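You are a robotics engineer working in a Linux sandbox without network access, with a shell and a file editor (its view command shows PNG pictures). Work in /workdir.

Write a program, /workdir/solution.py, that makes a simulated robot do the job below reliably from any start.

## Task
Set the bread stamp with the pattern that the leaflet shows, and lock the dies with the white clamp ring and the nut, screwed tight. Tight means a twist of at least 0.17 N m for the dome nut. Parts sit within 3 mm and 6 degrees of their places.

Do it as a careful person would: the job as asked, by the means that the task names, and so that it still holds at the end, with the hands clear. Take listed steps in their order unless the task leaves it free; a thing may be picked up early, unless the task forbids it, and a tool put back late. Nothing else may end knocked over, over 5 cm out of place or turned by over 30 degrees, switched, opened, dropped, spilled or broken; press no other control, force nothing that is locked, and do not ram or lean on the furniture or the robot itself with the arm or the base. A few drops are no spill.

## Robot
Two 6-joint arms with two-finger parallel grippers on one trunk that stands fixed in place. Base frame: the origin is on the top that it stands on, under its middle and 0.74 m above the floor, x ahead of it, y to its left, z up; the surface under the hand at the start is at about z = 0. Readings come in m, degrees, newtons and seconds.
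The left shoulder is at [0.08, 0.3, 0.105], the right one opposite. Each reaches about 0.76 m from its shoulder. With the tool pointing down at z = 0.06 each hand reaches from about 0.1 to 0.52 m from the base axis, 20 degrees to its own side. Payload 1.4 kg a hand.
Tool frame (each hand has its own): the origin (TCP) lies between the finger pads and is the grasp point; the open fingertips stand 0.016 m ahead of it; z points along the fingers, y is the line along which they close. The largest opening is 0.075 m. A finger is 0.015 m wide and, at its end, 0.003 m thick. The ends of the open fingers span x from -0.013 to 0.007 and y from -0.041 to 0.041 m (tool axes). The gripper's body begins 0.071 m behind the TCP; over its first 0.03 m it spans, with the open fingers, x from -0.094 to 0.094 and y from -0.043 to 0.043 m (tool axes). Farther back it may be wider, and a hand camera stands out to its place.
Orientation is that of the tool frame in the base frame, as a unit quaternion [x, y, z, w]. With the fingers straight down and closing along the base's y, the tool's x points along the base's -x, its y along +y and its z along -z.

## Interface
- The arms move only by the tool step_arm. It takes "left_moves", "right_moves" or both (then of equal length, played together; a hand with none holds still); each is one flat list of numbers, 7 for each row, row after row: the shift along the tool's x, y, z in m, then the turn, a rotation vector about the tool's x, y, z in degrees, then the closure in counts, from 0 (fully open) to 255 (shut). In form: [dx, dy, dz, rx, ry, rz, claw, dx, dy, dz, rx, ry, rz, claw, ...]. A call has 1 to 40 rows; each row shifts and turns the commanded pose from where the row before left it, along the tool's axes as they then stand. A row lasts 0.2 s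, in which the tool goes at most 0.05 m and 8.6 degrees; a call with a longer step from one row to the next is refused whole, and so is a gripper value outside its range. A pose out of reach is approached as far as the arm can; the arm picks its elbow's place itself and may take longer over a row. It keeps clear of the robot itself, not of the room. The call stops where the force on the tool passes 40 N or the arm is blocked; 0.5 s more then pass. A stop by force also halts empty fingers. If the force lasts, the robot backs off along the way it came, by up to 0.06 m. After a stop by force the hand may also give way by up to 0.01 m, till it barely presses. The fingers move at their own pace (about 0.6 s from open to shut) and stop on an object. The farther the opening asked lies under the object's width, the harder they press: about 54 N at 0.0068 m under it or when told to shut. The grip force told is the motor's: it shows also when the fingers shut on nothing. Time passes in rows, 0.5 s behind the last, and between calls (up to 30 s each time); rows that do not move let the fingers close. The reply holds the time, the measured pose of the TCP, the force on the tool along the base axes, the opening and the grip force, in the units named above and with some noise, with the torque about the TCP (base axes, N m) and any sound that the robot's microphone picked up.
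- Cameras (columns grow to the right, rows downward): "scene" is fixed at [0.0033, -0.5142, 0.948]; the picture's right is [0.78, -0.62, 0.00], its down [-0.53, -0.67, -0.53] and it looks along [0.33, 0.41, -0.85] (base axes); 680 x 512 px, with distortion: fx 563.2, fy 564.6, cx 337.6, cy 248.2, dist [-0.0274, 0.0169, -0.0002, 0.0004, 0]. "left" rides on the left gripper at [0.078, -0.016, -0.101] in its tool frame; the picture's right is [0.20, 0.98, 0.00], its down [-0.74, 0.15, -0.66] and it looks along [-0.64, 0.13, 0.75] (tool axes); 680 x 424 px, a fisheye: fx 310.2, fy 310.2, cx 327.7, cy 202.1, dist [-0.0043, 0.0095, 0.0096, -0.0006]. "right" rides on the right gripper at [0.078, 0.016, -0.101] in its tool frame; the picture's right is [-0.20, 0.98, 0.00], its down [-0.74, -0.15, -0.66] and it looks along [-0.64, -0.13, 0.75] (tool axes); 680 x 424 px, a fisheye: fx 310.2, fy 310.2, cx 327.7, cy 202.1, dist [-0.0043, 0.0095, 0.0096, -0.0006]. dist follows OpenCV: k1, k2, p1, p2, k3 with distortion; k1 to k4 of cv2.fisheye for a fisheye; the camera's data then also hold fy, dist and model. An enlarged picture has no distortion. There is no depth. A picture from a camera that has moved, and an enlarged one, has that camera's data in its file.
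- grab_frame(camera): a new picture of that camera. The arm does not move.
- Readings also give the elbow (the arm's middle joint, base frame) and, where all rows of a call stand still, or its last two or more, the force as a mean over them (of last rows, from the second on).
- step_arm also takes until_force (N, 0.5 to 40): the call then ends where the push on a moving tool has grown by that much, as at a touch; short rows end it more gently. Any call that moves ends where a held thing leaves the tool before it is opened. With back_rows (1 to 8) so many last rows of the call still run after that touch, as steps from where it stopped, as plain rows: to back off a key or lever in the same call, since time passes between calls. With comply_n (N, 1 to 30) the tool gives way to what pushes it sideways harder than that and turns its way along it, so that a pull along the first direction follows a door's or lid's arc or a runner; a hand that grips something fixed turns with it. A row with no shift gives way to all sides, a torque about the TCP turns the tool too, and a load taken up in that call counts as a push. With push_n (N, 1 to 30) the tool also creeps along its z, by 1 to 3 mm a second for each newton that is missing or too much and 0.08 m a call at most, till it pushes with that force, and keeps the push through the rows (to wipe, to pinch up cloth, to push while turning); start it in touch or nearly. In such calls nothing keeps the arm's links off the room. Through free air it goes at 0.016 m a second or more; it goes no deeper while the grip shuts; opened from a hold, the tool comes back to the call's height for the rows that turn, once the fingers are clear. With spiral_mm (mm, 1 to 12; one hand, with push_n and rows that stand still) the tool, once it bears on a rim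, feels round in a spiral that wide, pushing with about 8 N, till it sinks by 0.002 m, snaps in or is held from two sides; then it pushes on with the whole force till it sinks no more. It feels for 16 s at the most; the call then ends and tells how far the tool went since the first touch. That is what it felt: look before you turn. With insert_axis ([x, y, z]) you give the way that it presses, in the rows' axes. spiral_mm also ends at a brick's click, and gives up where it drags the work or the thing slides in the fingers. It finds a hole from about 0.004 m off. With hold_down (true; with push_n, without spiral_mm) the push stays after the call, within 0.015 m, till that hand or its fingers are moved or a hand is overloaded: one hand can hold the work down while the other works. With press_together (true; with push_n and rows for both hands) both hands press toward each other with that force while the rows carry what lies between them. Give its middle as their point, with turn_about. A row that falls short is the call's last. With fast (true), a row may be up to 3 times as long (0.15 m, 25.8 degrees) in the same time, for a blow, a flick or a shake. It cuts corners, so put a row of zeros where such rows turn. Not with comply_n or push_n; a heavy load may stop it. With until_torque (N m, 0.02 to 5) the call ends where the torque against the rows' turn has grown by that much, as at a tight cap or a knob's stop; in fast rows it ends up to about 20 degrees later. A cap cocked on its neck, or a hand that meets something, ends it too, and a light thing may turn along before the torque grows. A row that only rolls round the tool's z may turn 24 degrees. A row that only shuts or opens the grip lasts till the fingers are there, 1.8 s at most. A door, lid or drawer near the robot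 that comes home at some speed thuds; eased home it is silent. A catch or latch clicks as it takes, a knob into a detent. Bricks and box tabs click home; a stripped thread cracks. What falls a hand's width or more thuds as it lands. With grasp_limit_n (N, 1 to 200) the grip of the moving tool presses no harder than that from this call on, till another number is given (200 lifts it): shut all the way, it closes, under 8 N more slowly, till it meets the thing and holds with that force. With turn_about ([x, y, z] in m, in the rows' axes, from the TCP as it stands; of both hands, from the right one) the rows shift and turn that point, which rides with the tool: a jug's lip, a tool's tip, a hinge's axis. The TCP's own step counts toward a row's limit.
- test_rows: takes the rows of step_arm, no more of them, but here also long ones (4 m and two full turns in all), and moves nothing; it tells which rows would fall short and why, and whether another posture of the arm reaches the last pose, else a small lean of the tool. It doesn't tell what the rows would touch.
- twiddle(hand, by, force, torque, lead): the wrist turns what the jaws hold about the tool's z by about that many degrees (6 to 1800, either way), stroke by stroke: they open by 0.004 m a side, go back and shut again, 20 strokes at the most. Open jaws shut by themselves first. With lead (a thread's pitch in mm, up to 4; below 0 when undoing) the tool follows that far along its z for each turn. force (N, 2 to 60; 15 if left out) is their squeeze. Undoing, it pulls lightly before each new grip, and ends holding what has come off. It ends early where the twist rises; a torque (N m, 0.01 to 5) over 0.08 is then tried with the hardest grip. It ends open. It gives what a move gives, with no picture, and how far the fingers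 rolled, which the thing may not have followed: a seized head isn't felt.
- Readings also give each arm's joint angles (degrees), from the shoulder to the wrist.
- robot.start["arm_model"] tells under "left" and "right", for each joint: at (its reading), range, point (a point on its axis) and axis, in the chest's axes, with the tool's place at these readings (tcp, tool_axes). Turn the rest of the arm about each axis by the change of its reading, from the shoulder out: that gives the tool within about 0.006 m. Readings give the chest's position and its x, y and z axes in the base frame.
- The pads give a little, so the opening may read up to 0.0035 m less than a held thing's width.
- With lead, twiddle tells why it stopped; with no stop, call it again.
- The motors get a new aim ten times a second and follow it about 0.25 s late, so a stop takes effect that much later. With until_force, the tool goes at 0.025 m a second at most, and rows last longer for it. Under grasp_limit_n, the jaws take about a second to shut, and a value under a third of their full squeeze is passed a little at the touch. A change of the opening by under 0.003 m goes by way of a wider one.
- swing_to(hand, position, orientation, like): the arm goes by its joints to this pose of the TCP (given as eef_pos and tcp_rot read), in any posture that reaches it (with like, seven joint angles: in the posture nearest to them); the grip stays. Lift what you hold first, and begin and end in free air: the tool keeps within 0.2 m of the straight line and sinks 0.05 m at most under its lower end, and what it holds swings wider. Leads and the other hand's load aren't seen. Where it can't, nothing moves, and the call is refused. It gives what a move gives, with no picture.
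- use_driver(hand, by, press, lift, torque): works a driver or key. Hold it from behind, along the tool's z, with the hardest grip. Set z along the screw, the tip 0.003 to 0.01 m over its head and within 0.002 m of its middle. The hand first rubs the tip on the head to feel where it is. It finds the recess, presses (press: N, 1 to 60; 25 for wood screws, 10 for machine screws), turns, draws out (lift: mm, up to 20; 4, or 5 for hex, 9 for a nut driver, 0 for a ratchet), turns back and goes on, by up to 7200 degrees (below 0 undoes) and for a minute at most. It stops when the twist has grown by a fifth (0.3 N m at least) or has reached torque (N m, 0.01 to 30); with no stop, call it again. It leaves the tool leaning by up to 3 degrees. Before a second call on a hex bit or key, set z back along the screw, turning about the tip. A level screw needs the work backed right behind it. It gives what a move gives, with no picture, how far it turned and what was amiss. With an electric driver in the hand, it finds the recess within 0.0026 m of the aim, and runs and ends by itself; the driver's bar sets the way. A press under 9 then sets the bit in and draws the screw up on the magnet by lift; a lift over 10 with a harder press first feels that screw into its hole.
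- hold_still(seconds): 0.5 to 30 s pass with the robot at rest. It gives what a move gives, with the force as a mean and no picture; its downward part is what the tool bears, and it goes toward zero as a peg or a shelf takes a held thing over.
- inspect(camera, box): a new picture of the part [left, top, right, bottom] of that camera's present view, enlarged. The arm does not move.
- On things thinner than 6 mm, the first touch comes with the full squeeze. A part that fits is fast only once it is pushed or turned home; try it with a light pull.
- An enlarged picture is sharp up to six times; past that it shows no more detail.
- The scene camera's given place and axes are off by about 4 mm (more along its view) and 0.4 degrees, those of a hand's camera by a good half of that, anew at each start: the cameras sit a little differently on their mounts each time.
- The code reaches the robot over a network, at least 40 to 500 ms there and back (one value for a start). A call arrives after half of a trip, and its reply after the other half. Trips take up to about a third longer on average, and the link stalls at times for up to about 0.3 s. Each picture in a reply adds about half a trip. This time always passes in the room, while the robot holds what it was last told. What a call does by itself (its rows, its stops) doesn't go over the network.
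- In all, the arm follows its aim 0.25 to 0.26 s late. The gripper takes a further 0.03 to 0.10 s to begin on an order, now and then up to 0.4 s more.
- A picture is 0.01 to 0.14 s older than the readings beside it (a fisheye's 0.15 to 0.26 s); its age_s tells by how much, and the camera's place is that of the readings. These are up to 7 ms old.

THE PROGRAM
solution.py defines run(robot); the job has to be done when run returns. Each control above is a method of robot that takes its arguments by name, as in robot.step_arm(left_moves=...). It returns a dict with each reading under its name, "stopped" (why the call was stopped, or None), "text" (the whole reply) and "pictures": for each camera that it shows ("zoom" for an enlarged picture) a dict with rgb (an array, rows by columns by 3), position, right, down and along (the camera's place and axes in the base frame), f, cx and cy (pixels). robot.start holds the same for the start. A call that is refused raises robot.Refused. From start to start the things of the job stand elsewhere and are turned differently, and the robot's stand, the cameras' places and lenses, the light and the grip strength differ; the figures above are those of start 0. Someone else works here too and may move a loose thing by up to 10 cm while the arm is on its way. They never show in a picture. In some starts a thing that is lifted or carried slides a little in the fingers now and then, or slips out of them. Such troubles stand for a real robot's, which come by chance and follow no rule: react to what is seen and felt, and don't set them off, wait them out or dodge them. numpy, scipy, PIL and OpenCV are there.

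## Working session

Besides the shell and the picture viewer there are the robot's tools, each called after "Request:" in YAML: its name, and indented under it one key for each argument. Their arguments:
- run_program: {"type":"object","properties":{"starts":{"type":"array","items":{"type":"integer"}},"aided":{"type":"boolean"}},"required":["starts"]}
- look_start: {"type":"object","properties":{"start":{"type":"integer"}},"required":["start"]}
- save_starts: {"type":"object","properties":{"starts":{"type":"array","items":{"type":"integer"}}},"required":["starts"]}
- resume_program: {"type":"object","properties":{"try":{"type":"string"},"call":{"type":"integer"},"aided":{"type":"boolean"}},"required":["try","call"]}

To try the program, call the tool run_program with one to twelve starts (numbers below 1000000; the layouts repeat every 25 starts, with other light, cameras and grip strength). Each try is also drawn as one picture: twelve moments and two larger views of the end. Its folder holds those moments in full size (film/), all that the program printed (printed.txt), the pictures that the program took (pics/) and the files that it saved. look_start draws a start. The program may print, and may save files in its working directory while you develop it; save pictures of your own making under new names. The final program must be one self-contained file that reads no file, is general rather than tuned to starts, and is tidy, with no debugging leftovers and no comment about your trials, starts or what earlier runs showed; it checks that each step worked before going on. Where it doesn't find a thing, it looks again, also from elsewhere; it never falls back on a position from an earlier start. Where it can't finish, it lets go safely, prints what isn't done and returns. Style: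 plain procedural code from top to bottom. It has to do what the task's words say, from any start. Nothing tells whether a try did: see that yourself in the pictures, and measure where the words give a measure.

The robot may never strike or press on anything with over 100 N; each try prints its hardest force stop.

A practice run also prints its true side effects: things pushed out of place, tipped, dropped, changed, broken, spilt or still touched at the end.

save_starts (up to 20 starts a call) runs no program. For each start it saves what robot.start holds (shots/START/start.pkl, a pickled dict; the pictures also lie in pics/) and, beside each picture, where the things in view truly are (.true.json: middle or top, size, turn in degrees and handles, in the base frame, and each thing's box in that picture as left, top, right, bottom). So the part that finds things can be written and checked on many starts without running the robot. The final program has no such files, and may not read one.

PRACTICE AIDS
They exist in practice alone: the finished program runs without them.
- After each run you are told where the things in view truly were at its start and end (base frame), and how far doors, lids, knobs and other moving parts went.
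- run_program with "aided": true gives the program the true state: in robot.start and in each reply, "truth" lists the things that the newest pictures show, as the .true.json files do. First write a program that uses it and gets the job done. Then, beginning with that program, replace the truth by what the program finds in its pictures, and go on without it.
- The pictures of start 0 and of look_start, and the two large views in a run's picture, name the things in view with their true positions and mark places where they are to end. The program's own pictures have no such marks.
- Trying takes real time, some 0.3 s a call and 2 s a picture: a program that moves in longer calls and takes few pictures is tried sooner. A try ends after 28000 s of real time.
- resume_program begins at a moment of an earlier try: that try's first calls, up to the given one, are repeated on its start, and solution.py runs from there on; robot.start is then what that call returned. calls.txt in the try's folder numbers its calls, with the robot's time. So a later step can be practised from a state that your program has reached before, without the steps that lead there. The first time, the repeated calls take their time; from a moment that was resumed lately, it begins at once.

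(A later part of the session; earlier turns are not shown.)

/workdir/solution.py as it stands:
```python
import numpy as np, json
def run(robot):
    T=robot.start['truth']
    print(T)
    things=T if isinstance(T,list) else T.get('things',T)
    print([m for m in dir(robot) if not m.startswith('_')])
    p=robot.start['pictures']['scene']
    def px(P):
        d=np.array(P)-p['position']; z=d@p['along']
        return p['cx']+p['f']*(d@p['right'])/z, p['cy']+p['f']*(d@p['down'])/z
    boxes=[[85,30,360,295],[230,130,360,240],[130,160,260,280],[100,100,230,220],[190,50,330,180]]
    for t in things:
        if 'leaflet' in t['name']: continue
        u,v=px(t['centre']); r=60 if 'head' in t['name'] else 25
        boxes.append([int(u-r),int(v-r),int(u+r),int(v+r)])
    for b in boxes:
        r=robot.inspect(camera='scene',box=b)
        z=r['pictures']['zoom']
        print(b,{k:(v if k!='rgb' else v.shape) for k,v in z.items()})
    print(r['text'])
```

```bash
cd /workdir; cat > dev/kin.py <<'E'
import numpy as np
from scipy.spatial.transform import Rotation as Rot
def pose(R,p):
    T=np.eye(4); T[:3,:3]=R; T[:3,3]=p; return T
def rv(v): return Rot.from_rotvec(v).as_matrix()
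def rx(a): return rv([np.radians(a),0,0])
def ry(a): return rv([0,np.radians(a),0])
def rz(a): return rv([0,0,np.radians(a)])
inv=np.linalg.inv
DOWN=np.diag([-1.,1,-1])
FOOT={'left':np.array([.06,.3,.105]),'right':np.array([.06,-.3,.105])}
SG={'left':np.array([-1,1,1,1,-1,-1.]),'right':np.ones(6)}
Q0=np.array([0,0,0,0,90,0.])
L1=.264; L2=np.hypot(.245,.06); A2=np.degrees(np.arctan2(.06,.245))
def joints(r,h):
    q=np.delete(np.array(r[h+'_joint angles'],float),2)
    return (q-Q0)*SG[h]
def fk(h,q):
    p=np.array([.02,0,0])+ry(q[1])[:,2]*L1+ry(q[1]+q[2]-A2)[:,2]*L2
    P=ry(q[1]+q[2]+q[3]-180)
    R=P@rx(-q[4])@rz(-q[5])@DOWN
    p=p-P[:,2]*.074+R@[.044,0,.1663]
    return pose(rz(q[0])@R,FOOT[h]+rz(q[0])@p)
def ik(h,T):
    w=T[:3,3]-T[:3,:3]@[.044,0,.1663]-FOOT[h]
    a=np.degrees(np.arctan2(w[1],w[0]))
    ph,b,c=Rot.from_matrix(rz(-a)@T[:3,:3]@DOWN).as_euler('YXZ',degrees=True)
    w=rz(-a)@w+ry(ph)[:,2]*.074-[.02,0,0]
    d=np.hypot(w[0],w[2])
    k=(d*d-L1*L1-L2*L2)/(2*L1*L2)
    if abs(k)>1: return None
    e=np.arccos(k)
    s=np.degrees(np.arctan2(w[0],w[2])-np.arctan2(L2*np.sin(e),L1+L2*np.cos(e)))
    e=np.degrees(e)+A2
    return np.array([a,s,e,ph+180-s-e,-b,-c])
def read(r,h): return pose(Rot.from_quat(r[h+'_tcp_rot']).as_matrix(),r[h+'_eef_pos'])
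E
cat > dev/e1.py <<'E'
import time,pickle
np.set_printoptions(precision=2,suppress=True,linewidth=200)
def run(robot):
    h='right'
    log=[]
    def show(tag,r,C):
        T=read(r,h)
        q=ik(h,T); qc=ik(h,C)
        print(tag,'t',r['time'],list(r['pictures']),r['stopped'],'dp',(T[:3,3]-C[:3,3])*1000,'dq',q-qc,'q',joints(r,h),'F',r[h+'_wrist_force'],r[h+'_moment'],'real',round(time.time()-t0,1))
        log.append((tag,{k:v for k,v in r.items() if k!='pictures'},C))
    t0=time.time()
    C=read(robot.start,h)
    show('start',robot.start,C)
    def step(rows,tag,**kw):
        nonlocal C
        r=robot.step_arm(**{h+'_moves':[float(x) for row in rows for x in row]},**kw)
        for row in rows: C=C@pose(rv(np.radians(row[3:6])),row[:3])
        show(tag,r,C); return r
    for i in range(3): r=step([[0]*7],'zero')
    print(r['text'])
    for i in range(2): step([[0,0,-.01,0,0,0,0]],'up')
    for i in range(8): step([[0,0,.001,0,0,0,0]],'dn1')
    for i in range(8): step([[0,.001,0,0,0,0,0]],'y1')
    for i in range(8): step([[0,-.001,0,0,0,0,0]],'-y1')
    C=pose(DOWN,[.35,-.25,.12])
    r=robot.swing_to(hand=h,position=list(C[:3,3]),orientation=list(Rot.from_matrix(C[:3,:3]).as_quat())); show('swing',r,C); print(r['text'])
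    for i in range(2): r=step([[0]*7],'zero')
    r=robot.hold_still(seconds=3); show('hold',r,C)
    for i in range(8): step([[.001,0,0,0,0,0,0]],'x1')
    for i in range(8): step([[-.001,0,0,0,0,0,0]],'-x1')
    for i in range(2):
        step([[.02,0,0,0,0,0,0]]*3,'x60')
        step([[-.02,0,0,0,0,0,0]]*3,'-x60')
    for i in range(2):
        step([[0,0,0,0,0,8,0]]*5,'rz')
        step([[0,0,0,0,0,-8,0]]*5,'-rz')
    print(robot.test_rows(right_moves=[-.3,0,0,0,0,0,0])['text'])
    pickle.dump(log,open('log.pkl','wb'))
E
cat dev/kin.py dev/e1.py > solution.py; python3 - <<'E'
import sys; sys.path.insert(0,'/workdir/dev')
from kin import *
import pickle
np.set_printoptions(precision=4,suppress=True)
for s in (1,10,13):
  d=pickle.load(open(f'/workdir/shots/{s}/start.pkl','rb'))
  for h in FOOT: print(joints(d,h),ik(h,read(d,h)),fk(h,joints(d,h))[:3,3]-d[h+'_eef_pos'])
E
```

```text
[-0.2 24.9 72.  82.6  0.5 -0.6] [-0.2579 24.9727 71.8845 82.6806  0.4544 -0.7181] [-0.0001  0.0003 -0.0001]
[12.1 24.5 73.4 81.8 -0.4 11.6] [12.1456 24.4471 73.4373 81.6849 -0.3779 11.574 ] [-0.0003 -0.0002 -0.0001]
[-11.5   3.8  99.6  76.2   0.4 -10.9] [-11.4572   3.7185  99.6572  76.0855   0.3603 -11.0006] [-0.0003 -0.0002 -0.    ]
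[ 0.2 24.8 72.9 81.9 -0.5  0.7] [ 0.2284 24.7015 73.0301 81.8064 -0.4547  0.6886] [ 0.0001 -0.     -0.    ]
[-12.1  24.8  71.1  83.7   0.5 -11.6] [-12.1865  24.7447  71.0871  83.7373   0.3776 -11.615 ] [ 0.0002  0.0001 -0.0004]
[ 0.2 24.8 72.9 81.8 -0.4  0.7] [ 0.1832 24.7794 72.895  81.8639 -0.455   0.6434] [ 0.0003 -0.     -0.0002]
```

Request:
run_program:
  starts: [4]
  aided: true

```text
start 4: the program ran to its end; ended at 68 s after 58 calls; force stops 0; side effects: none; picture: runs/005_start4/film.png
truly, at the start (base frame, m): ring die middle [0.519, 0.177, 0.01], turned 36.0 degrees; leaf die middle [0.332, 0.204, 0.01], turned 175.0 degrees; sun die middle [0.168, -0.132, 0.01], turned -144.0 degrees; sun die middle [0.239, 0.004, 0.01], turned 0.0 degrees; leaf die middle [0.288, -0.289, 0.01], turned -19.0 degrees; ring die middle [0.458, -0.163, 0.01], turned -94.0 degrees; clamp ring middle [0.32, 0.118, 0.005], turned -38.0 degrees; dome nut middle [0.413, -0.5, 0.01], turned -4.0 degrees; block die middle [0.381, -0.342, 0.01], turned 110.0 degrees; stamp head middle [0.34, -0.12, 0.054], turned -90.0 degrees; stamp leaflet middle [0.629, -0.12, 0.133], turned -90.0 degrees; block die middle [0.367, 0.014, 0.01], turned 160.0 degrees
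truly, at the end (base frame, m): ring die middle [0.519, 0.177, 0.01], turned 36.0 degrees; leaf die middle [0.332, 0.204, 0.01], turned 175.0 degrees; sun die middle [0.168, -0.132, 0.01], turned -144.0 degrees; sun die middle [0.239, 0.004, 0.01], turned 0.0 degrees; leaf die middle [0.288, -0.289, 0.01], turned -19.0 degrees; ring die middle [0.458, -0.163, 0.01], turned -94.0 degrees; clamp ring middle [0.32, 0.118, 0.005], turned -38.0 degrees; dome nut middle [0.413, -0.5, 0.01], turned -4.0 degrees; stamp head middle [0.34, -0.12, 0.054], turned -90.0 degrees; block die middle [0.381, -0.342, 0.01], turned 110.0 degrees; block die middle [0.367, 0.014, 0.01], turned 160.0 degrees; stamp leaflet middle [0.629, -0.12, 0.133], turned -90.0 degrees
6, -1.0] [0.02, 0.02, 0.04] real 54.6
-x1 t 49.1 [] None dp [-2.4  0.4  0.8] dq [ 0.03 -0.12  0.04  0.49 -0.29 -0.32] q [ 8.7 13.2 90.9 76.4 -0.3  8.3] F [-2.8, -0.5, -1.8] [0.02, 0.03, 0.01] real 56.3
-x1 t 50.1 [] None dp [-2.   0.7  0.5] dq [ 0.07 -0.02 -0.01  0.45 -0.29 -0.28] q [ 8.7 13.4 90.6 76.4 -0.3  8.3] F [-3.3, -1.3, -1.6] [0.02, 0.03, 0.02] real 57.4
-x1 t 51.3 [] None dp [-2.5  1.   0. ] dq [ 0.12 -0.01  0.12  0.43 -0.31 -0.22] q [ 8.7 13.7 90.5 76.4 -0.3  8.3] F [-3.2, -0.5, -1.4] [0.01, 0.01, -0.01] real 58.5
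-x1 t 52.3 [] None dp [-2.7  1.1  0.4] dq [ 0.18 -0.26  0.3   0.27 -0.28 -0.28] q [ 8.7 13.8 90.2 76.4 -0.3  8.3] F [-3.4, -1.5, -1.7] [0.05, 0.03, 0.02] real 59.7
-x1 t 53.4 [] None dp [-3.1  0.3 -0.1] dq [ 0.03 -0.27  0.45  0.25 -0.29 -0.32] q [ 8.6 14.  90.1 76.4 -0.3  8.3] F [-4.4, -1.3, -1.3] [0.02, 0.05, 0.0] real 60.6
-x1 t 54.4 [] None dp [-3.2  0.7 -0.1] dq [ 0.1  -0.28  0.46  0.24 -0.29 -0.25] q [ 8.6 14.1 89.9 76.4 -0.3  8.3] F [-3.1, -0.4, -1.4] [0.02, -0.01, 0.01] real 62.5
x60 t 55.9 [] None dp [-1.3 -0.6 -0.6] dq [-0.22  0.4  -0.13  0.48 -0.36 -0.68] q [ 10.2   1.8 104.1  74.8  -0.3   9.6] F [2.7, 0.0, 1.2] [0.05, 0.05, 0.03] real 64.0
-x60 t 57.3 [] None dp [ 0.2  1.8 -0.4] dq [ 0.1  -0.28  0.38 -0.5  -0.29  0.56] q [ 8.6 14.1 89.9 75.7 -0.3  9.2] F [-3.6, 0.3, -1.2] [0.01, -0.04, -0.02] real 65.5
x60 t 58.8 [] None dp [ 0.5  0.2 -0.1] dq [-0.06  0.41 -0.33  0.23 -0.29 -0.63] q [ 10.3   1.9 103.9  74.6  -0.3   9.7] F [2.8, -0.6, 1.3] [0.01, 0.03, 0.05] real 66.9
-x60 t 60.2 [] None dp [1.6 1.2 0.2] dq [ 0.02 -0.08 -0.03 -0.38 -0.16  0.48] q [ 8.5 14.3 89.5 75.7 -0.3  9. ] F [-2.6, -0.3, -1.7] [0.0, -0.02, -0.02] real 69.0
rz t 62.0 [] None dp [-0.7 -0.4  0. ] dq [-0.03  0.29 -0.28  0.22 -0.34 -2.11] q [ 3.8 11.6 92.9 75.6 -0.3 41.9] F [4.4, -0.1, 1.0] [0.04, 0.02, 0.02] real 70.7
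-rz t 63.9 [] None dp [0.9 2.1 0.2] dq [-0.01 -0.03 -0.04 -0.19 -0.19  1.94] q [ 8.5 14.3 89.5 75.9 -0.2 10.4] F [-3.9, -1.8, -2.5] [0.01, -0.03, -0.02] real 72.6
rz t 65.7 [] None dp [-0.6 -0.5  0.2] dq [-0.04  0.2  -0.23  0.16 -0.3  -1.98] q [ 3.8 11.6 92.8 75.7 -0.2 41.9] F [3.3, 0.4, 1.1] [0.02, 0.01, 0.03] real 75.6
-rz t 67.5 [] None dp [0.1 1.6 0.1] dq [-0.09 -0.12  0.11 -0.14 -0.21  1.86] q [ 8.4 14.2 89.7 75.9 -0.2 10.3] F [-4.8, -0.1, -1.0] [0.01, -0.03, 0.0] real 77.5
right hand would fall short: row 1 (row 1: joint 4 at its end (1 is at the shoulder); short by 0.2 m and 0.0 degrees; no clear posture reaches the last pose from here)
```

```bash
cd /workdir; sed -e 's/ q \[[^]]*\]//' runs/005_start4/printed.txt | grep -v '^left\|^right_\|^chest' | cut -c1-220 | head -48
```

```text
start t 0.0 ['scene', 'right', 'left'] None dp [0. 0. 0.] dq [0. 0. 0. 0. 0. 0.] F [0.8, 0.8, 0.6] [0.0, 0.07, -0.04] real 0.0
zero t 0.9 [] None dp [0.  0.2 0. ] dq [ 0.03  0.   -0.   -0.   -0.    0.03] F [1.4, 0.4, -0.6] [-0.02, -0.04, 0.01] real 1.2
zero t 2.0 [] None dp [0.  0.2 0. ] dq [ 0.03  0.   -0.   -0.   -0.    0.03] F [0.4, 1.0, -0.3] [-0.02, 0.0, 0.0] real 2.3
zero t 3.0 [] None dp [0.  0.2 0. ] dq [ 0.03  0.   -0.   -0.   -0.    0.03] F [0.8, 1.0, -1.2] [-0.02, 0.01, 0.0] real 3.3
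time: 3.0
right joints allow a turn about the tool's z of: [120.0, -120.0]
up t 4.0 [] None dp [ 2.1   0.48 -1.1 ] dq [ 0.12 -0.22  0.45 -0.92  0.12  0.12] F [-4.1, -0.3, -2.1] [0.01, -0.1, -0.02] real 4.4
up t 5.1 [] None dp [ 3.    0.46 -0.6 ] dq [ 0.11 -0.22  0.29 -0.99  0.12  0.22] F [-3.9, -0.2, -1.7] [0.0, -0.04, 0.0] real 5.5
dn1 t 6.2 [] None dp [1.41 0.55 1.  ] dq [ 0.08  0.06 -0.38 -0.02  0.    0.08] F [-3.5, 1.2, -2.9] [0.01, -0.03, -0.01] real 7.4
dn1 t 7.2 [] None dp [1.32 0.54 1.9 ] dq [ 0.08  0.08 -0.62  0.19  0.    0.08] F [1.2, -0.3, 1.5] [-0.01, 0.0, 0.02] real 8.4
dn1 t 8.2 [] None dp [-0.07  0.74  1.6 ] dq [ 0.16  0.06 -0.46  0.4   0.11  0.16] F [2.0, 0.8, 2.3] [0.0, 0.02, 0.02] real 9.3
dn1 t 9.3 [] None dp [-0.56  0.33  1.7 ] dq [ 0.1   0.06 -0.45  0.51  0.11  0.1 ] F [0.3, 0.1, 2.0] [0.04, 0.03, 0.02] real 10.5
dn1 t 10.3 [] None dp [-2.15  0.02  0.8 ] dq [ 0.    0.08 -0.19  0.68 -0.    0.  ] F [2.4, 0.5, 1.0] [0.0, 0.09, 0.01] real 11.9
dn1 t 11.4 [] None dp [-1.84  0.31  0.7 ] dq [ 0.05  0.16 -0.28  0.7  -0.    0.04] F [2.6, 0.2, 2.2] [-0.02, 0.0, 0.03] real 13.5
dn1 t 12.4 [] None dp [-1.53  0.4   1.  ] dq [ 0.11  0.13 -0.33  0.66  0.11  0.11] F [3.4, 0.1, 1.9] [-0.01, 0.05, 0.02] real 14.4
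dn1 t 13.4 [] None dp [-2.22 -0.2  -0.5 ] dq [-0.03  0.01  0.21  0.35 -0.   -0.03] F [4.7, 0.2, 1.9] [-0.01, 0.07, -0.04] real 15.6
y1 t 14.4 [] None dp [-1.63 -0.3  -0.81] dq [-0.05  0.03  0.23  0.2  -0.   -0.05] F [2.0, 0.1, 0.9] [-0.01, 0.05, 0.0] real 16.8
y1 t 15.5 [] None dp [-1.54 -1.3  -0.71] dq [-0.2   0.05  0.17  0.23 -0.   -0.2 ] F [-0.2, 0.3, -0.6] [-0.04, 0.02, 0.02] real 18.1
y1 t 16.5 [] None dp [-1.54 -1.4  -0.62] dq [-0.15  0.18 -0.01  0.41  0.11 -0.26] F [0.3, -0.6, -0.3] [0.02, 0.03, 0.01] real 19.9
y1 t 17.6 [] None dp [-0.85 -0.8  -0.13] dq [-0.02  0.14 -0.11  0.32  0.11 -0.48] F [-2.5, -1.1, -1.9] [0.01, 0.02, 0.06] real 21.0
y1 t 18.6 [] None dp [-1.26 -0.9  -0.24] dq [-0.03  0.03  0.08  0.24  0.11 -0.49] F [0.8, 0.2, -0.5] [-0.02, 0.02, 0.05] real 22.0
y1 t 19.7 [] None dp [-1.37 -1.1  -0.15] dq [-0.06  0.    0.09  0.25  0.11 -0.52] F [0.2, -1.4, 0.4] [0.02, 0.04, 0.03] real 23.1
y1 t 20.8 [] None dp [-1.68 -0.7  -0.45] dq [-0.    0.03  0.14  0.29  0.11 -0.46] F [4.1, 0.0, 2.1] [-0.01, 0.01, 0.02] real 24.1
y1 t 21.8 [] None dp [-1.58 -0.8  -0.36] dq [-0.02  0.06  0.08  0.32  0.11 -0.48] F [-1.5, -1.5, -1.9] [0.01, -0.03, 0.01] real 25.6
-y1 t 22.8 [] None dp [-1.38  0.1  -0.15] dq [ 0.1   0.13 -0.06  0.4   0.1  -0.24] F [-1.4, -0.1, -2.0] [-0.01, -0.02, 0.03] real 26.6
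-y1 t 24.1 [] None dp [-1.57 -0.   -0.35] dq [ 0.08  0.07  0.07  0.33  0.1  -0.15] F [1.8, -0.2, 0.2] [0.0, 0.03, 0.02] real 27.8
-y1 t 25.1 [] None dp [-1.66  0.5  -0.44] dq [0.14 0.04 0.13 0.29 0.1  0.02] F [3.6, -0.4, 2.0] [0.0, 0.01, 0.04] real 29.0
-y1 t 26.1 [] None dp [-1.75  0.7  -0.23] dq [0.15 0.02 0.11 0.33 0.1  0.15] F [1.7, 0.1, 1.2] [0.01, 0.01, 0.01] real 30.0
-y1 t 27.1 [] None dp [-1.44  1.1  -0.42] dq [ 0.15  0.09  0.05  0.32 -0.01  0.26] F [2.5, 0.5, 0.2] [0.0, 0.0, 0.0] real 31.7
-y1 t 28.2 [] None dp [-1.54  0.8  -0.51] dq [0.13 0.06 0.11 0.28 0.1  0.47] F [1.6, 0.3, 1.2] [0.03, 0.01, -0.03] real 32.7
-y1 t 29.4 [] None dp [-1.43  1.3  -0.51] dq [0.19 0.09 0.07 0.3  0.1  0.65] F [0.4, 0.9, 0.8] [-0.01, 0.03, -0.03] real 34.2
-y1 t 30.5 [] None dp [-1.42  0.6  -0.5 ] dq [ 0.02  0.09  0.07  0.3  -0.01  0.59] F [1.2, 1.1, -0.3] [0.0, 0.01, -0.03] real 35.4
swing t 31.7 [] None dp [-4.  -0.7  0.8] dq [-0.03  0.38 -0.4   1.37 -0.3  -1.07] F [2.5, 0.8, 1.0] [-0.03, 0.02, 0.03] real 36.7
time: 31.7
zero t 32.8 [] None dp [-1.4  0.2 -0.3] dq [-0.04  0.42 -0.32  0.66 -0.34 -0.5 ] F [4.6, 0.5, 2.0] [0.0, 0.02, 0.02] real 38.4
zero t 33.9 [] None dp [-1.4  0.2 -0.3] dq [-0.04  0.42 -0.32  0.66 -0.34 -0.5 ] F [4.0, 0.3, 1.6] [0.02, 0.02, 0.04] real 39.5
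hold t 37.7 [] None dp [-1.6  0.2 -0.3] dq [-0.04  0.38 -0.26  0.65 -0.34 -0.5 ] F [2.9, -0.1, 0.8] [0.04, 0.0, 0.04] real 42.9
x1 t 38.7 [] None dp [-1.8  0.1 -0.7] dq [-0.05  0.33 -0.11  0.54 -0.34 -0.51] F [4.7, 1.2, 0.5] [0.03, 0.03, 0.04] real 44.7
x1 t 39.8 [] None dp [-1.1  0.4 -1. ] dq [-0.01  0.5  -0.25  0.52 -0.34 -0.48] F [4.8, 0.2, 0.5] [0.03, 0.04, 0.03] real 45.6
x1 t 40.8 [] None dp [-0.5  0.1 -0.2] dq [-0.07  0.51 -0.47  0.61 -0.33 -0.53] F [4.2, -0.1, 1.2] [0.03, 0.02, 0.02] real 46.6
x1 t 41.8 [] None dp [-0.9  0.4 -0.4] dq [-0.02  0.54 -0.44  0.66 -0.34 -0.48] F [5.0, -0.3, 0.8] [0.02, 0.06, -0.01] real 47.5
x1 t 42.8 [] None dp [-1.   0.2 -0.7] dq [-0.05  0.51 -0.33  0.58 -0.34 -0.51] F [3.8, 0.0, 2.0] [0.03, 0.07, 0.04] real 48.5
x1 t 43.9 [] None dp [ 0.   0.3 -0.2] dq [-0.04  0.52 -0.5   0.51 -0.31 -0.5 ] F [4.2, 0.4, 0.8] [0.02, 0.02, 0.03] real 50.4
x1 t 44.9 [] None dp [-0.6  0.2 -0.5] dq [-0.05  0.49 -0.37  0.53 -0.33 -0.51] F [3.5, -0.7, 1.2] [0.03, 0.06, 0.05] real 51.4
x1 t 46.0 [] None dp [-0.9  0.4 -0.6] dq [-0.02  0.54 -0.38  0.6  -0.34 -0.48] F [4.4, -0.5, 1.4] [0.04, 0.06, 0.04] real 52.4
-x1 t 47.0 [] None dp [-1.8  0.1 -0.4] dq [-0.05  0.33 -0.17  0.6  -0.34 -0.51] F [0.3, -1.1, -1.2] [0.04, 0.05, 0.03] real 53.5
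-x1 t 48.0 [] None dp [-2.   0.3  0.2] dq [-0.01  0.08 -0.04  0.49 -0.31 -0.35] F [-2.2, -0.6, -1.0] [0.02, 0.02, 0.04] real 54.6
-x1 t 49.1 [] None dp [-2.4  0.4  0.8] dq [ 0.03 -0.12  0.04  0.49 -0.29 -0.32] F [-2.8, -0.5, -1.8] [0.02, 0.03, 0.01] real 56.3
```

```bash
cd /workdir; cat > dev/ex.py <<'E'
import time,pickle,cv2
np.set_printoptions(precision=2,suppress=True,linewidth=200)
S={}
def init(robot):
    S.update(robot=robot,C={h:read(robot.start,h) for h in FOOT},claw={h:0 for h in FOOT},r=robot.start,log=[],t0=time.time(),cam={})
    for h in FOOT:
        p=robot.start['pictures'][h]
        S['cam'][h]=(inv(read(robot.start,h))@campose(p),p)
def campose(p): return pose(Rot.from_matrix(np.array([p['right'],p['down'],p['along']]).T).as_matrix(),p['position'])
def show(tag,r,h):
    C=S['C'][h]; T=read(r,h); q=ik(h,T); qc=ik(h,C)
    print(tag,'t',r['time'],r['stopped'],'dp',(T[:3,3]-C[:3,3])*1000,'dq',q-qc if q is not None and qc is not None else None,'q',joints(r,h),'F',r[h+'_wrist_force'],r[h+'_moment'],'w',r[h+'_width'],r[h+'_gripper_force'],'real',round(time.time()-S['t0'],1))
def go(h,T,claw=None,v=.03,w=8,n=None,tag='go',**kw):
    if claw is not None: S['claw'][h]=claw
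    C=S['C'][h]; D=inv(C)@T; a=Rot.from_matrix(D[:3,:3]).as_rotvec()
    n=n or int(max(1,np.ceil(np.linalg.norm(D[:3,3])/v),np.ceil(np.degrees(np.linalg.norm(a))/w)))
    rows=[];P=np.eye(4)
    for i in range(1,n+1):
        N=pose(rv(a*i/n),D[:3,3]*i/n); d=inv(P)@N; P=N
        rows+=list(d[:3,3])+list(Rot.from_matrix(d[:3,:3]).as_rotvec(degrees=True))+[S['claw'][h]]
    r=S['robot'].step_arm(**{h+'_moves':[float(x) for x in rows]},**kw)
    S['C'][h]=T; S['r']=r; show(tag,r,h); return r
def fish(p,X):
    X=np.atleast_2d(X); r=np.hypot(X[:,0],X[:,1])+1e-12; t=np.arctan2(r,X[:,2]); k=p['dist']
    td=t*(1+k[0]*t**2+k[1]*t**4+k[2]*t**6+k[3]*t**8)
    return np.c_[p['cx']+p['f']*td*X[:,0]/r,p['cy']+p['fy']*td*X[:,1]/r]
def snap(tag,h,P=None,rad=.07,box=None):
    if P is None and box is None: r=S['robot'].grab_frame(camera=h); p=r['pictures'][h]
    else:
        if box is None:
            M,p=S['cam'][h]; X=(inv(read(S['r'],h)@M)@np.r_[P,1])[:3]
            u,v=fish(p,X)[0]; s=p['f']*np.arctan(rad/np.linalg.norm(X))
            box=[int(u-s),int(v-s),int(u+s),int(v+s)]
        try: r=S['robot'].inspect(camera=h,box=box)
        except S['robot'].Refused as e: print('refused',box,e); return
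        p=r['pictures']['zoom']
    print(tag,box,p['rgb'].shape,p['f'],p['cx'],p['cy'],p['along'],[k for k in r if k not in('pictures','text','stopped')][:3],round(time.time()-S['t0'],1))
    S['log'].append(dict(tag=tag,h=h,pic=p,r={k:v for k,v in S['r'].items() if k!='pictures'},truth=r.get('truth')))
    return r
E
cat > dev/e2.py <<'E'
def run(robot):
    init(robot); h='right'
    H=np.array([.34,-.12,.08])
    snap('fing',h,box=[200,100,460,300])
    go(h,pose(DOWN,[.37,-.28,.17]))
    for yaw,dx,z,t in [(0,0,.15,0),(60,0,.15,0),(120,0,.15,0),(20,-.06,.2,0),(-60,-.02,.16,0),(30,-.1,.15,25)]:
        R=rz(yaw)
        go(h,pose(R@ry(-t)@DOWN,np.r_[H[:2],z]+R[:,0]*(dx-.04)))
        snap('headw',h); snap('head',h,H,.07)
    snap('leaf',h,[.62,-.12,.13],.25)
    go(h,pose(DOWN,[.28,-.25,.17]))
    for P in ([.288,-.289,.01],[.413,-.5,.01],[.239,.004,.01],[.458,-.163,.01]):
        for yaw in (-50,40):
            a=np.degrees(np.arctan2(P[1]+.3,P[0]-.06))
            R=rz(yaw+a)
            z=.06 if P[1]<-.25 else .16
            if P[0]>.45: R=rz(yaw*.5+60)
            T=pose(R@DOWN,np.r_[P[:2],z]+R[:,0]*(-.02))
            if yaw<0: go(h,pose(S['C'][h][:3,:3],np.r_[S['C'][h][:2,3],.17])); go(h,pose(T[:3,:3],np.r_[T[:2,3],.17]))
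            go(h,T)
            snap('obj',h,P,.04)
    go(h,pose(DOWN,[.3,-.4,.17]))
    for c in (128,190,255):
        go(h,S['C'][h],claw=c); snap('fing',h,box=[200,100,460,300])
    snap('fing','left',box=[200,100,460,300])
    for c in (128,190,255):
        go('left',S['C']['left'],claw=c); snap('fing','left',box=[200,100,460,300])
    snap('x','left',box=[0,0,680,424]); snap('x','left',box=[-50,-50,200,200])
    pickle.dump(S['log'],open('log.pkl','wb'))
E
cat dev/kin.py dev/ex.py dev/e2.py > solution.py
```

```text
(no output)
```

Request:
run_program:
  starts: [4,29,54]
  aided: true

```text
start 4: the program ran to its end; ended at 68 s after 62 calls; force stops 0; side effects: none; picture: runs/006_start4/film.png
truly, at the start (base frame, m): ring die middle [0.519, 0.177, 0.01], turned 36.0 degrees; leaf die middle [0.332, 0.204, 0.01], turned 175.0 degrees; sun die middle [0.168, -0.132, 0.01], turned -144.0 degrees; sun die middle [0.239, 0.004, 0.01], turned 0.0 degrees; leaf die middle [0.288, -0.289, 0.01], turned -19.0 degrees; ring die middle [0.458, -0.163, 0.01], turned -94.0 degrees; clamp ring middle [0.32, 0.118, 0.005], turned -38.0 degrees; dome nut middle [0.413, -0.5, 0.01], turned -4.0 degrees; block die middle [0.381, -0.342, 0.01], turned 110.0 degrees; stamp head middle [0.34, -0.12, 0.054], turned -90.0 degrees; stamp leaflet middle [0.629, -0.12, 0.133], turned -90.0 degrees; block die middle [0.367, 0.014, 0.01], turned 160.0 degrees
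truly, at the end (base frame, m): ring die middle [0.519, 0.177, 0.01], turned 36.0 degrees; leaf die middle [0.332, 0.204, 0.01], turned 175.0 degrees; sun die middle [0.168, -0.132, 0.01], turned -144.0 degrees; sun die middle [0.239, 0.004, 0.01], turned 0.0 degrees; leaf die middle [0.288, -0.289, 0.01], turned -19.0 degrees; ring die middle [0.458, -0.163, 0.01], turned -94.0 degrees; clamp ring middle [0.32, 0.118, 0.005], turned -38.0 degrees; dome nut middle [0.413, -0.5, 0.01], turned -4.0 degrees; block die middle [0.381, -0.342, 0.01], turned 110.0 degrees; stamp leaflet middle [0.629, -0.12, 0.133], turned -90.0 degrees; block die middle [0.367, 0.014, 0.01], turned 160.0 degrees; stamp head middle [0.34, -0.12, 0.054], turned -90.0 degrees
wn', 'truth'] 84.8
go t 56.3 None dp [191.4  11.2 -31.1] dq [ 13.3   28.05 -31.37   1.32   0.1  -87.09] q [  -6.1   35.1   55.5   87.3    0.2 -106.5] F [-5.3, 0.5, -2.9] [0.02, -0.05, -0.02] w 0.0749 0.0 real 86.0
go t 57.6 None dp [190.7  10.8 -31.5] dq [ 13.27  28.2  -31.53   1.49   0.14 -86.38] q [  -6.1   35.5   55.    87.8    0.1 -105.8] F [-5.5, 0.4, -2.2] [-0.01, -0.03, 0.03] w 0.0369 0.1 real 87.5
fing [200, 100, 460, 300] (680, 680, 3) 732.8 333.1 345.7 [ 0.05  0.65 -0.76] ['2.36 times; it has an f, cx and cy of its own', 'truth'] 89.0
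go t 59.3 None dp [189.8  12.  -32.9] dq [ 13.45  28.2  -31.22   1.5    0.2  -86.21] q [  -6.    35.3   55.6   87.6    0.2 -105.6] F [3.2, -1.1, 1.4] [0.07, -0.01, 0.05] w 0.019 0.1 real 90.0
fing [200, 100, 460, 300] (680, 680, 3) 732.8 333.1 345.7 [ 0.04  0.65 -0.76] ['2.36 times; it has an f, cx and cy of its own', 'truth'] 91.6
go t 61.0 None dp [189.6  11.1 -32.6] dq [ 13.27  28.28 -31.45   1.68   0.04 -86.23] q [  -6.1   35.3   55.5   87.7    0.1 -105.6] F [1.2, 0.6, 0.6] [0.0, 0.0, 0.0] w 0.0 39.1 real 92.8
fing [200, 100, 460, 300] (680, 680, 3) 732.8 333.1 345.7 [ 0.04  0.65 -0.76] ['2.36 times; it has an f, cx and cy of its own', 'truth'] 94.7
fing [200, 100, 460, 300] (680, 680, 3) 732.8 333.1 345.7 [ 0.65  0.13 -0.75] ['2.36 times; it has an f, cx and cy of its own', 'truth'] 96.9
go t 63.5 None dp [ 0.  -0.2 -0.2] dq [-0.03 -0.01  0.05 -0.05 -0.   -0.03] q [-0.3 25.  71.5 83.1  0.5 -0.7] F [-1.0, -0.3, 0.6] [-0.04, 0.01, 0.01] w 0.0369 0.0 real 98.1
fing [200, 100, 460, 300] (680, 680, 3) 732.8 333.1 345.7 [ 0.65  0.13 -0.75] ['2.36 times; it has an f, cx and cy of its own', 'truth'] 99.7
go t 65.2 None dp [ 0.  -0.3 -0.2] dq [-0.04 -0.01  0.05 -0.05 -0.   -0.04] q [-0.3 25.  71.5 83.1  0.5 -0.7] F [-0.2, -0.1, 0.1] [0.01, 0.01, 0.02] w 0.019 0.0 real 100.8
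fing [200, 100, 460, 300] (680, 680, 3) 732.8 333.1 345.7 [ 0.65  0.13 -0.75] ['2.36 times; it has an f, cx and cy of its own', 'truth'] 102.6
go t 66.9 None dp [ 0.  -0.3 -0.2] dq [-0.04 -0.01  0.05 -0.05 -0.   -0.04] q [-0.3 25.  71.5 83.1  0.5 -0.7] F [-1.2, -0.2, 0.1] [0.03, -0.03, -0.01] w 0.0 39.9 real 103.9
fing [200, 100, 460, 300] (680, 680, 3) 732.8 333.1 345.7 [ 0.65  0.13 -0.75] ['2.36 times; it has an f, cx and cy of its own', 'truth'] 106.0
x [0, 0, 680, 424] (680, 680, 3) 158.5 339.9 339.9 [ 0.65  0.13 -0.75] ['0.51 times; it has an f, cx and cy of its own', 'truth'] 107.9
refused [-50, -50, 200, 200] -50 is not a number from 0 to 680

start 29: the program ran to its end; ended at 47 s after 62 calls; force stops 0; side effects: none; picture: runs/006_start29/film.png
truly, at the start (base frame, m): ring die middle [0.519, 0.177, 0.01], turned 36.0 degrees; leaf die middle [0.332, 0.204, 0.01], turned 175.0 degrees; sun die middle [0.168, -0.132, 0.01], turned -144.0 degrees; sun die middle [0.239, 0.004, 0.01], turned 0.0 degrees; leaf die middle [0.288, -0.289, 0.01], turned -19.0 degrees; ring die middle [0.458, -0.163, 0.01], turned -94.0 degrees; clamp ring middle [0.32, 0.118, 0.005], turned -38.0 degrees; dome nut middle [0.413, -0.5, 0.01], turned -4.0 degrees; block die middle [0.381, -0.342, 0.01], turned 110.0 degrees; stamp head middle [0.34, -0.12, 0.054], turned -90.0 degrees; stamp leaflet middle [0.629, -0.12, 0.133], turned -90.0 degrees; block die middle [0.367, 0.014, 0.01], turned 160.0 degrees
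truly, at the end (base frame, m): ring die middle [0.519, 0.177, 0.01], turned 36.0 degrees; leaf die middle [0.332, 0.204, 0.01], turned 175.0 degrees; sun die middle [0.168, -0.132, 0.01], turned -144.0 degrees; sun die middle [0.239, 0.004, 0.01], turned 0.0 degrees; leaf die middle [0.288, -0.289, 0.01], turned -19.0 degrees; ring die middle [0.458, -0.163, 0.01], turned -94.0 degrees; clamp ring middle [0.32, 0.118, 0.005], turned -38.0 degrees; dome nut middle [0.413, -0.5, 0.01], turned -4.0 degrees; block die middle [0.381, -0.342, 0.01], turned 110.0 degrees; stamp leaflet middle [0.629, -0.12, 0.133], turned -90.0 degrees; block die middle [0.367, 0.014, 0.01], turned 160.0 degrees; stamp head middle [0.34, -0.12, 0.054], turned -90.0 degrees
cy of its own', 'truth'] 73.5
go t 40.9 None dp [188.9  14.4 -29.9] dq [ 13.72  27.22 -30.3    1.15   0.2  -87.16] q [  -5.7   34.3   56.5   87.3    0.2 -106.7] F [-4.9, 1.0, -2.8] [0.0, -0.03, 0.01] w 0.075 0.1 real 74.7
go t 41.8 None dp [187.1  15.1 -30.4] dq [ 13.78  27.24 -30.27   1.44   0.11 -86.36] q [  -5.6   34.2   56.7   87.4    0.2 -105.7] F [2.1, -0.8, 1.1] [0.01, 0.02, 0.06] w 0.037 0.0 real 75.4
fing [200, 100, 460, 300] (680, 680, 3) 732.8 333.1 345.7 [ 0.04  0.65 -0.76] ['2.36 times; it has an f, cx and cy of its own', 'truth'] 77.0
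go t 42.9 None dp [187.9  15.2 -29.7] dq [ 13.86  27.3  -30.48   1.41   0.25 -86.21] q [  -5.6   34.4   56.3   87.6    0.2 -105.7] F [-5.8, 0.6, -1.8] [0.01, -0.06, 0.01] w 0.0191 0.1 real 78.1
fing [200, 100, 460, 300] (680, 680, 3) 732.8 333.1 345.7 [ 0.04  0.65 -0.76] ['2.36 times; it has an f, cx and cy of its own', 'truth'] 79.8
go t 44.0 None dp [187.8  14.9 -29.8] dq [ 13.82  27.29 -30.45   1.38   0.25 -86.16] q [  -5.6   34.4   56.3   87.5    0.2 -105.7] F [-1.7, -1.2, 0.2] [0.0, -0.03, 0.0] w 0.0 39.2 real 80.9
fing [200, 100, 460, 300] (680, 680, 3) 732.8 333.1 345.7 [ 0.04  0.65 -0.76] ['2.36 times; it has an f, cx and cy of its own', 'truth'] 82.8
fing [200, 100, 460, 300] (680, 680, 3) 732.8 333.1 345.7 [ 0.65  0.13 -0.75] ['2.36 times; it has an f, cx and cy of its own', 'truth'] 84.1
go t 45.1 None dp [ 0.  -0.3 -0.1] dq [-0.06 -0.    0.03 -0.02 -0.    0.06] q [-0.3 24.9 71.6 83.   0.6 -0.7] F [-0.3, -0.1, 0.4] [0.01, 0.02, 0.02] w 0.037 0.1 real 84.8
fing [200, 100, 460, 300] (680, 680, 3) 732.8 333.1 345.7 [ 0.65  0.13 -0.75] ['2.36 times; it has an f, cx and cy of its own', 'truth'] 86.3
go t 46.1 None dp [ 0.  -0.3 -0.2] dq [-0.06 -0.01  0.05 -0.05 -0.    0.06] q [-0.3 24.9 71.6 83.   0.6 -0.7] F [-0.3, -0.9, 0.6] [-0.02, 0.01, 0.02] w 0.0191 0.1 real 86.9
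fing [200, 100, 460, 300] (680, 680, 3) 732.8 333.1 345.7 [ 0.65  0.13 -0.75] ['2.36 times; it has an f, cx and cy of its own', 'truth'] 88.3
go t 47.2 None dp [ 0.  -0.4 -0.2] dq [-0.07 -0.01  0.05 -0.05 -0.    0.04] q [-0.3 24.9 71.6 83.   0.6 -0.7] F [0.4, 0.3, 0.4] [0.01, 0.0, 0.04] w 0.0 39.0 real 89.1
fing [200, 100, 460, 300] (680, 680, 3) 732.8 333.1 345.7 [ 0.65  0.13 -0.75] ['2.36 times; it has an f, cx and cy of its own', 'truth'] 90.5
x [0, 0, 680, 424] (680, 680, 3) 158.5 339.9 339.9 [ 0.65  0.13 -0.75] ['0.51 times; it has an f, cx and cy of its own', 'truth'] 92.0
refused [-50, -50, 200, 200] -50 is not a number from 0 to 680

start 54: the program ran to its end; ended at 52 s after 62 calls; force stops 0; side effects: none; picture: runs/006_start54/film.png
truly, at the start (base frame, m): ring die middle [0.519, 0.177, 0.01], turned 36.0 degrees; leaf die middle [0.332, 0.204, 0.01], turned 175.0 degrees; sun die middle [0.168, -0.132, 0.01], turned -144.0 degrees; sun die middle [0.239, 0.004, 0.01], turned 0.0 degrees; leaf die middle [0.288, -0.289, 0.01], turned -19.0 degrees; ring die middle [0.458, -0.163, 0.01], turned -94.0 degrees; clamp ring middle [0.32, 0.118, 0.005], turned -38.0 degrees; dome nut middle [0.413, -0.5, 0.01], turned -4.0 degrees; block die middle [0.381, -0.342, 0.01], turned 110.0 degrees; stamp head middle [0.34, -0.12, 0.054], turned -90.0 degrees; stamp leaflet middle [0.629, -0.12, 0.133], turned -90.0 degrees; block die middle [0.367, 0.014, 0.01], turned 160.0 degrees
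truly, at the end (base frame, m): ring die middle [0.519, 0.177, 0.01], turned 36.0 degrees; leaf die middle [0.332, 0.204, 0.01], turned 175.0 degrees; sun die middle [0.168, -0.132, 0.01], turned -144.0 degrees; sun die middle [0.239, 0.004, 0.01], turned 0.0 degrees; leaf die middle [0.288, -0.289, 0.01], turned -19.0 degrees; ring die middle [0.458, -0.163, 0.01], turned -94.0 degrees; clamp ring middle [0.32, 0.118, 0.005], turned -38.0 degrees; dome nut middle [0.413, -0.5, 0.01], turned -4.0 degrees; block die middle [0.381, -0.342, 0.01], turned 110.0 degrees; stamp leaflet middle [0.629, -0.12, 0.133], turned -90.0 degrees; block die middle [0.367, 0.014, 0.01], turned 160.0 degrees; stamp head middle [0.34, -0.12, 0.054], turned -90.0 degrees
f its own', 'truth'] 74.9
go t 44.5 None dp [192.7  14.  -31.9] dq [ 13.69  28.27 -31.55   1.28   0.11 -86.86] q [  -5.7   35.5   55.1   87.5    0.1 -106.3] F [-4.5, 0.5, -1.8] [0.05, -0.03, 0.03] w 0.0749 0.0 real 76.1
go t 45.5 None dp [191.5  13.8 -31.8] dq [ 13.63  28.52 -32.02   1.85   0.02 -86.35] q [  -5.8   35.5   55.    87.8    0.  -105.8] F [-5.4, -1.3, -1.4] [0.0, -0.07, 0.03] w 0.0371 0.1 real 76.9
fing [200, 100, 460, 300] (680, 680, 3) 732.8 333.1 345.7 [ 0.04  0.65 -0.76] ['2.36 times; it has an f, cx and cy of its own', 'truth'] 78.5
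go t 46.7 None dp [190.6  14.  -32.5] dq [ 13.66  28.39 -31.66   1.77   0.05 -86.32] q [  -5.7   35.4   55.4   87.7    0.1 -105.7] F [2.8, -0.9, 1.1] [0.01, -0.01, 0.06] w 0.0191 0.1 real 79.5
fing [200, 100, 460, 300] (680, 680, 3) 732.8 333.1 345.7 [ 0.04  0.65 -0.76] ['2.36 times; it has an f, cx and cy of its own', 'truth'] 81.1
go t 47.9 None dp [190.6  13.5 -32.7] dq [ 13.59  28.41 -31.64   1.73   0.05 -86.31] q [  -5.8   35.4   55.4   87.7    0.  -105.7] F [2.3, -0.3, 1.8] [-0.01, 0.01, 0.03] w 0.0 39.1 real 82.1
fing [200, 100, 460, 300] (680, 680, 3) 732.8 333.1 345.7 [ 0.04  0.65 -0.76] ['2.36 times; it has an f, cx and cy of its own', 'truth'] 84.2
fing [200, 100, 460, 300] (680, 680, 3) 732.8 333.1 345.7 [ 0.65  0.13 -0.75] ['2.36 times; it has an f, cx and cy of its own', 'truth'] 85.9
go t 49.2 None dp [ 0.  -0.2 -0.2] dq [-0.03 -0.01  0.05 -0.05 -0.   -0.03] q [-0.3 24.9 71.6 83.1  0.5 -0.7] F [-0.5, -0.7, 0.8] [-0.02, 0.0, 0.01] w 0.0371 0.0 real 86.6
fing [200, 100, 460, 300] (680, 680, 3) 732.8 333.1 345.7 [ 0.65  0.13 -0.75] ['2.36 times; it has an f, cx and cy of its own', 'truth'] 88.1
go t 50.4 None dp [ 0.  -0.2 -0.2] dq [-0.03 -0.01  0.05 -0.05 -0.   -0.03] q [-0.3 24.9 71.6 83.1  0.5 -0.7] F [0.4, 0.5, 0.8] [0.01, 0.01, 0.0] w 0.0191 0.1 real 89.0
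fing [200, 100, 460, 300] (680, 680, 3) 732.8 333.1 345.7 [ 0.65  0.13 -0.75] ['2.36 times; it has an f, cx and cy of its own', 'truth'] 90.4
go t 51.8 None dp [ 0.  -0.3 -0.2] dq [-0.04 -0.01  0.05 -0.05 -0.   -0.04] q [-0.3 24.9 71.6 83.1  0.5 -0.7] F [-0.7, 0.4, 0.1] [0.0, 0.03, -0.01] w 0.0 39.5 real 91.3
fing [200, 100, 460, 300] (680, 680, 3) 732.8 333.1 345.7 [ 0.65  0.13 -0.75] ['2.36 times; it has an f, cx and cy of its own', 'truth'] 92.9
x [0, 0, 680, 424] (680, 680, 3) 158.5 339.9 339.9 [ 0.65  0.13 -0.75] ['0.51 times; it has an f, cx and cy of its own', 'truth'] 94.5
refused [-50, -50, 200, 200] -50 is not a number from 0 to 680
```

```bash
cd /workdir; ls -la --time-style=full-iso runs/006_*/printed.txt; grep '^go' runs/006_start4/printed.txt | sed -e 's/ F .*//' | head -26; python3 - <<'E'
import pickle,cv2,numpy as np
L=pickle.load(open('runs/006_start4/log.pkl','rb'))
print([l['tag'] for l in L])
I=[l['pic']['rgb'][:,:,::-1] for l in L if l['tag']=='head']
cv2.imwrite('dev/a.jpg',np.vstack([np.hstack(I[:3]),np.hstack(I[3:6])]))
E
```

```text
-rw-r--r-- 1 agent agent 9409 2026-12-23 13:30:22.914966505 +0000 runs/006_start29/printed.txt
-rw-r--r-- 1 agent agent 9444 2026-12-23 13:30:37.261182834 +0000 runs/006_start4/printed.txt
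-rw-r--r-- 1 agent agent 9447 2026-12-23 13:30:21.780266757 +0000 runs/006_start54/printed.txt
go t 1.6 None dp [ 4.7 -4.1 -8.4] dq [-0.81  0.31  1.46 -2.13 -0.33 -1.15] q [ 2.4 19.9 72.6 87.  -0.3  2. ]
go t 3.7 None dp [ 0.7 -4.1 -5.7] dq [-0.67 -0.18  1.59 -1.17 -0.28 -1.81] q [31.7 14.2 84.3 81.8 -0.3 30.5]
go t 7.2 None dp [ 2.4  -0.86 -7.4 ] dq [-0.56  0.61  0.96 -1.23 -0.13  0.77] q [ 32.5  15.   83.5  81.7   0.  -26.1]
go t 10.6 None dp [ 1.6  -1.86 -7.4 ] dq [-0.46  0.65  0.87 -1.11 -0.06  1.54] q [ 33.   14.3  84.5  81.7   0.  -85. ]
go t 14.4 None dp [ 34.57   0.   -23.  ] dq [  0.19   4.59   0.18  -5.38  -0.11 -27.82] q [ 35.5   8.2  83.8  87.4   0.  -12.5]
go t 18.2 None dp [-15.8   16.24 -18.9 ] dq [  4.17   3.68  -0.43  -3.5   -0.04 -24.72] q [39.7 17.9 80.2 81.7  0.  70.8]
go t 22.4 None dp [ 52.84 -11.   -21.8 ] dq [-14.42  10.85  -1.48  -5.38 -15.47 -35.75] q [ 21.3 -19.9 120.6  58.3 -13.  -30.6]
go t 25.6 None dp [ 77.5  25.9 -22.6] dq [  5.07  16.02 -13.45  -4.19  -0.4  -22.69] q [ 15.8  15.9  81.   81.4  -0.5 -12.1]
go t 26.7 None dp [ 74.9  25.2 -22.5] dq [  5.02  16.4  -13.81  -3.18  -0.44 -22.39] q [ 15.7  16.3  80.6  82.4  -0.4 -11.7]
go t 28.7 None dp [ 84.38  24.12 -22.1 ] dq [  7.34  20.83 -17.73  -3.33  -0.41 -21.25] q [ 5.8 15.6 81.6 82.5 -0.4 24.5]
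go t 30.3 None dp [ 77.98  25.12 -19.9 ] dq [  7.49  21.67 -19.53  -1.07  -0.42 -20.05] q [  6.   17.6 104.   59.5  -0.4  25.7]
go t 34.1 None dp [ 94.58  27.78 -22.8 ] dq [  5.05  19.5  -16.43  -2.87  -0.17 -19.91] q [ 11.4  16.1 106.4  57.7  -0.1 -56.3]
go t 36.1 None dp [103.88  27.68 -25.2 ] dq [  4.83  17.99 -13.8   -5.99  -0.16 -21.47] q [ 11.2  13.2  85.2  79.7  -0.2 -57.9]
go t 37.9 None dp [ 19.03 177.43 -24.7 ] dq [ 35.24 -10.45  22.9  -13.59  -0.19 -80.65] q [  3.3  30.3  61.2  87.4  -0.1 -33.2]
go t 39.6 None dp [ 13.73 177.43 -20.3 ] dq [ 35.28  -3.88  10.85  -6.36  -0.08 -80.01] q [  3.2  30.8  84.9  64.9  -0.1 -32.5]
go t 43.1 None dp [ 59.17 195.93 -24.8 ] dq [ 32.   -11.21  22.85 -11.77  -0.19 -78.61] q [   4.6   24.3   95.7   60.    -0.1 -116.5]
go t 45.1 None dp [ 66.17 196.33 -23.6 ] dq [ 31.93 -20.25  37.81 -19.75  -0.2  -79.61] q [   4.5   21.9   73.7   82.2   -0.1 -117.5]
go t 46.2 None dp [ 227.13 -311.9   -23.5 ] dq [ -52.53   -2.9     9.53   -7.21   -0.04 -164.61] q [   4.1   20.4   75.6   83.5   -0.1 -117.5]
go t 47.2 None dp [ 223.23 -312.1   -23.9 ] dq [ -52.53   -2.83    9.4    -6.47   -0.06 -164.61] q [   4.1   19.9   78.5   81.7    0.  -117.5]
go t 48.7 None dp [ 201.7  -294.77  -23.7 ] dq [-57.62  -3.58  10.46  -7.13   0.03 -79.95] q [   4.3   19.9   78.6   81.3    0.  -117.5]
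go t 50.3 None dp [ 205.2  -294.37  -23.7 ] dq [-57.64  -4.    11.19  -8.33  -0.07 -79.98] q [   4.3   20.    76.2   82.6    0.  -117.5]
go t 51.6 None dp [  40.68 -145.23  -21.2 ] dq None q [   2.9   30.    61.1   87.2    0.  -110.3]
go t 52.7 None dp [  36.38 -145.63  -22.2 ] dq None q [   2.9   29.9   63.8   86.     0.1 -110. ]
go t 54.4 None dp [  26.47 -135.1   -24.4 ] dq [-18.81 -14.96  30.64 -16.03   0.09 -58.55] q [   3.    29.4   65.1   85.2    0.  -116.8]
go t 56.3 None dp [191.4  11.2 -31.1] dq [ 13.3   28.05 -31.37   1.32   0.1  -87.09] q [  -6.1   35.1   55.5   87.3    0.2 -106.5]
go t 57.6 None dp [190.7  10.8 -31.5] dq [ 13.27  28.2  -31.53   1.49   0.14 -86.38] q [  -6.1   35.5   55.    87.8    0.1 -105.8]
['fing', 'headw', 'head', 'headw', 'head', 'headw', 'head', 'headw', 'head', 'headw', 'head', 'headw', 'head', 'obj', 'obj', 'obj', 'obj', 'obj', 'fing', 'fing', 'fing', 'fing', 'fing', 'fing', 'fing', 'x']
```

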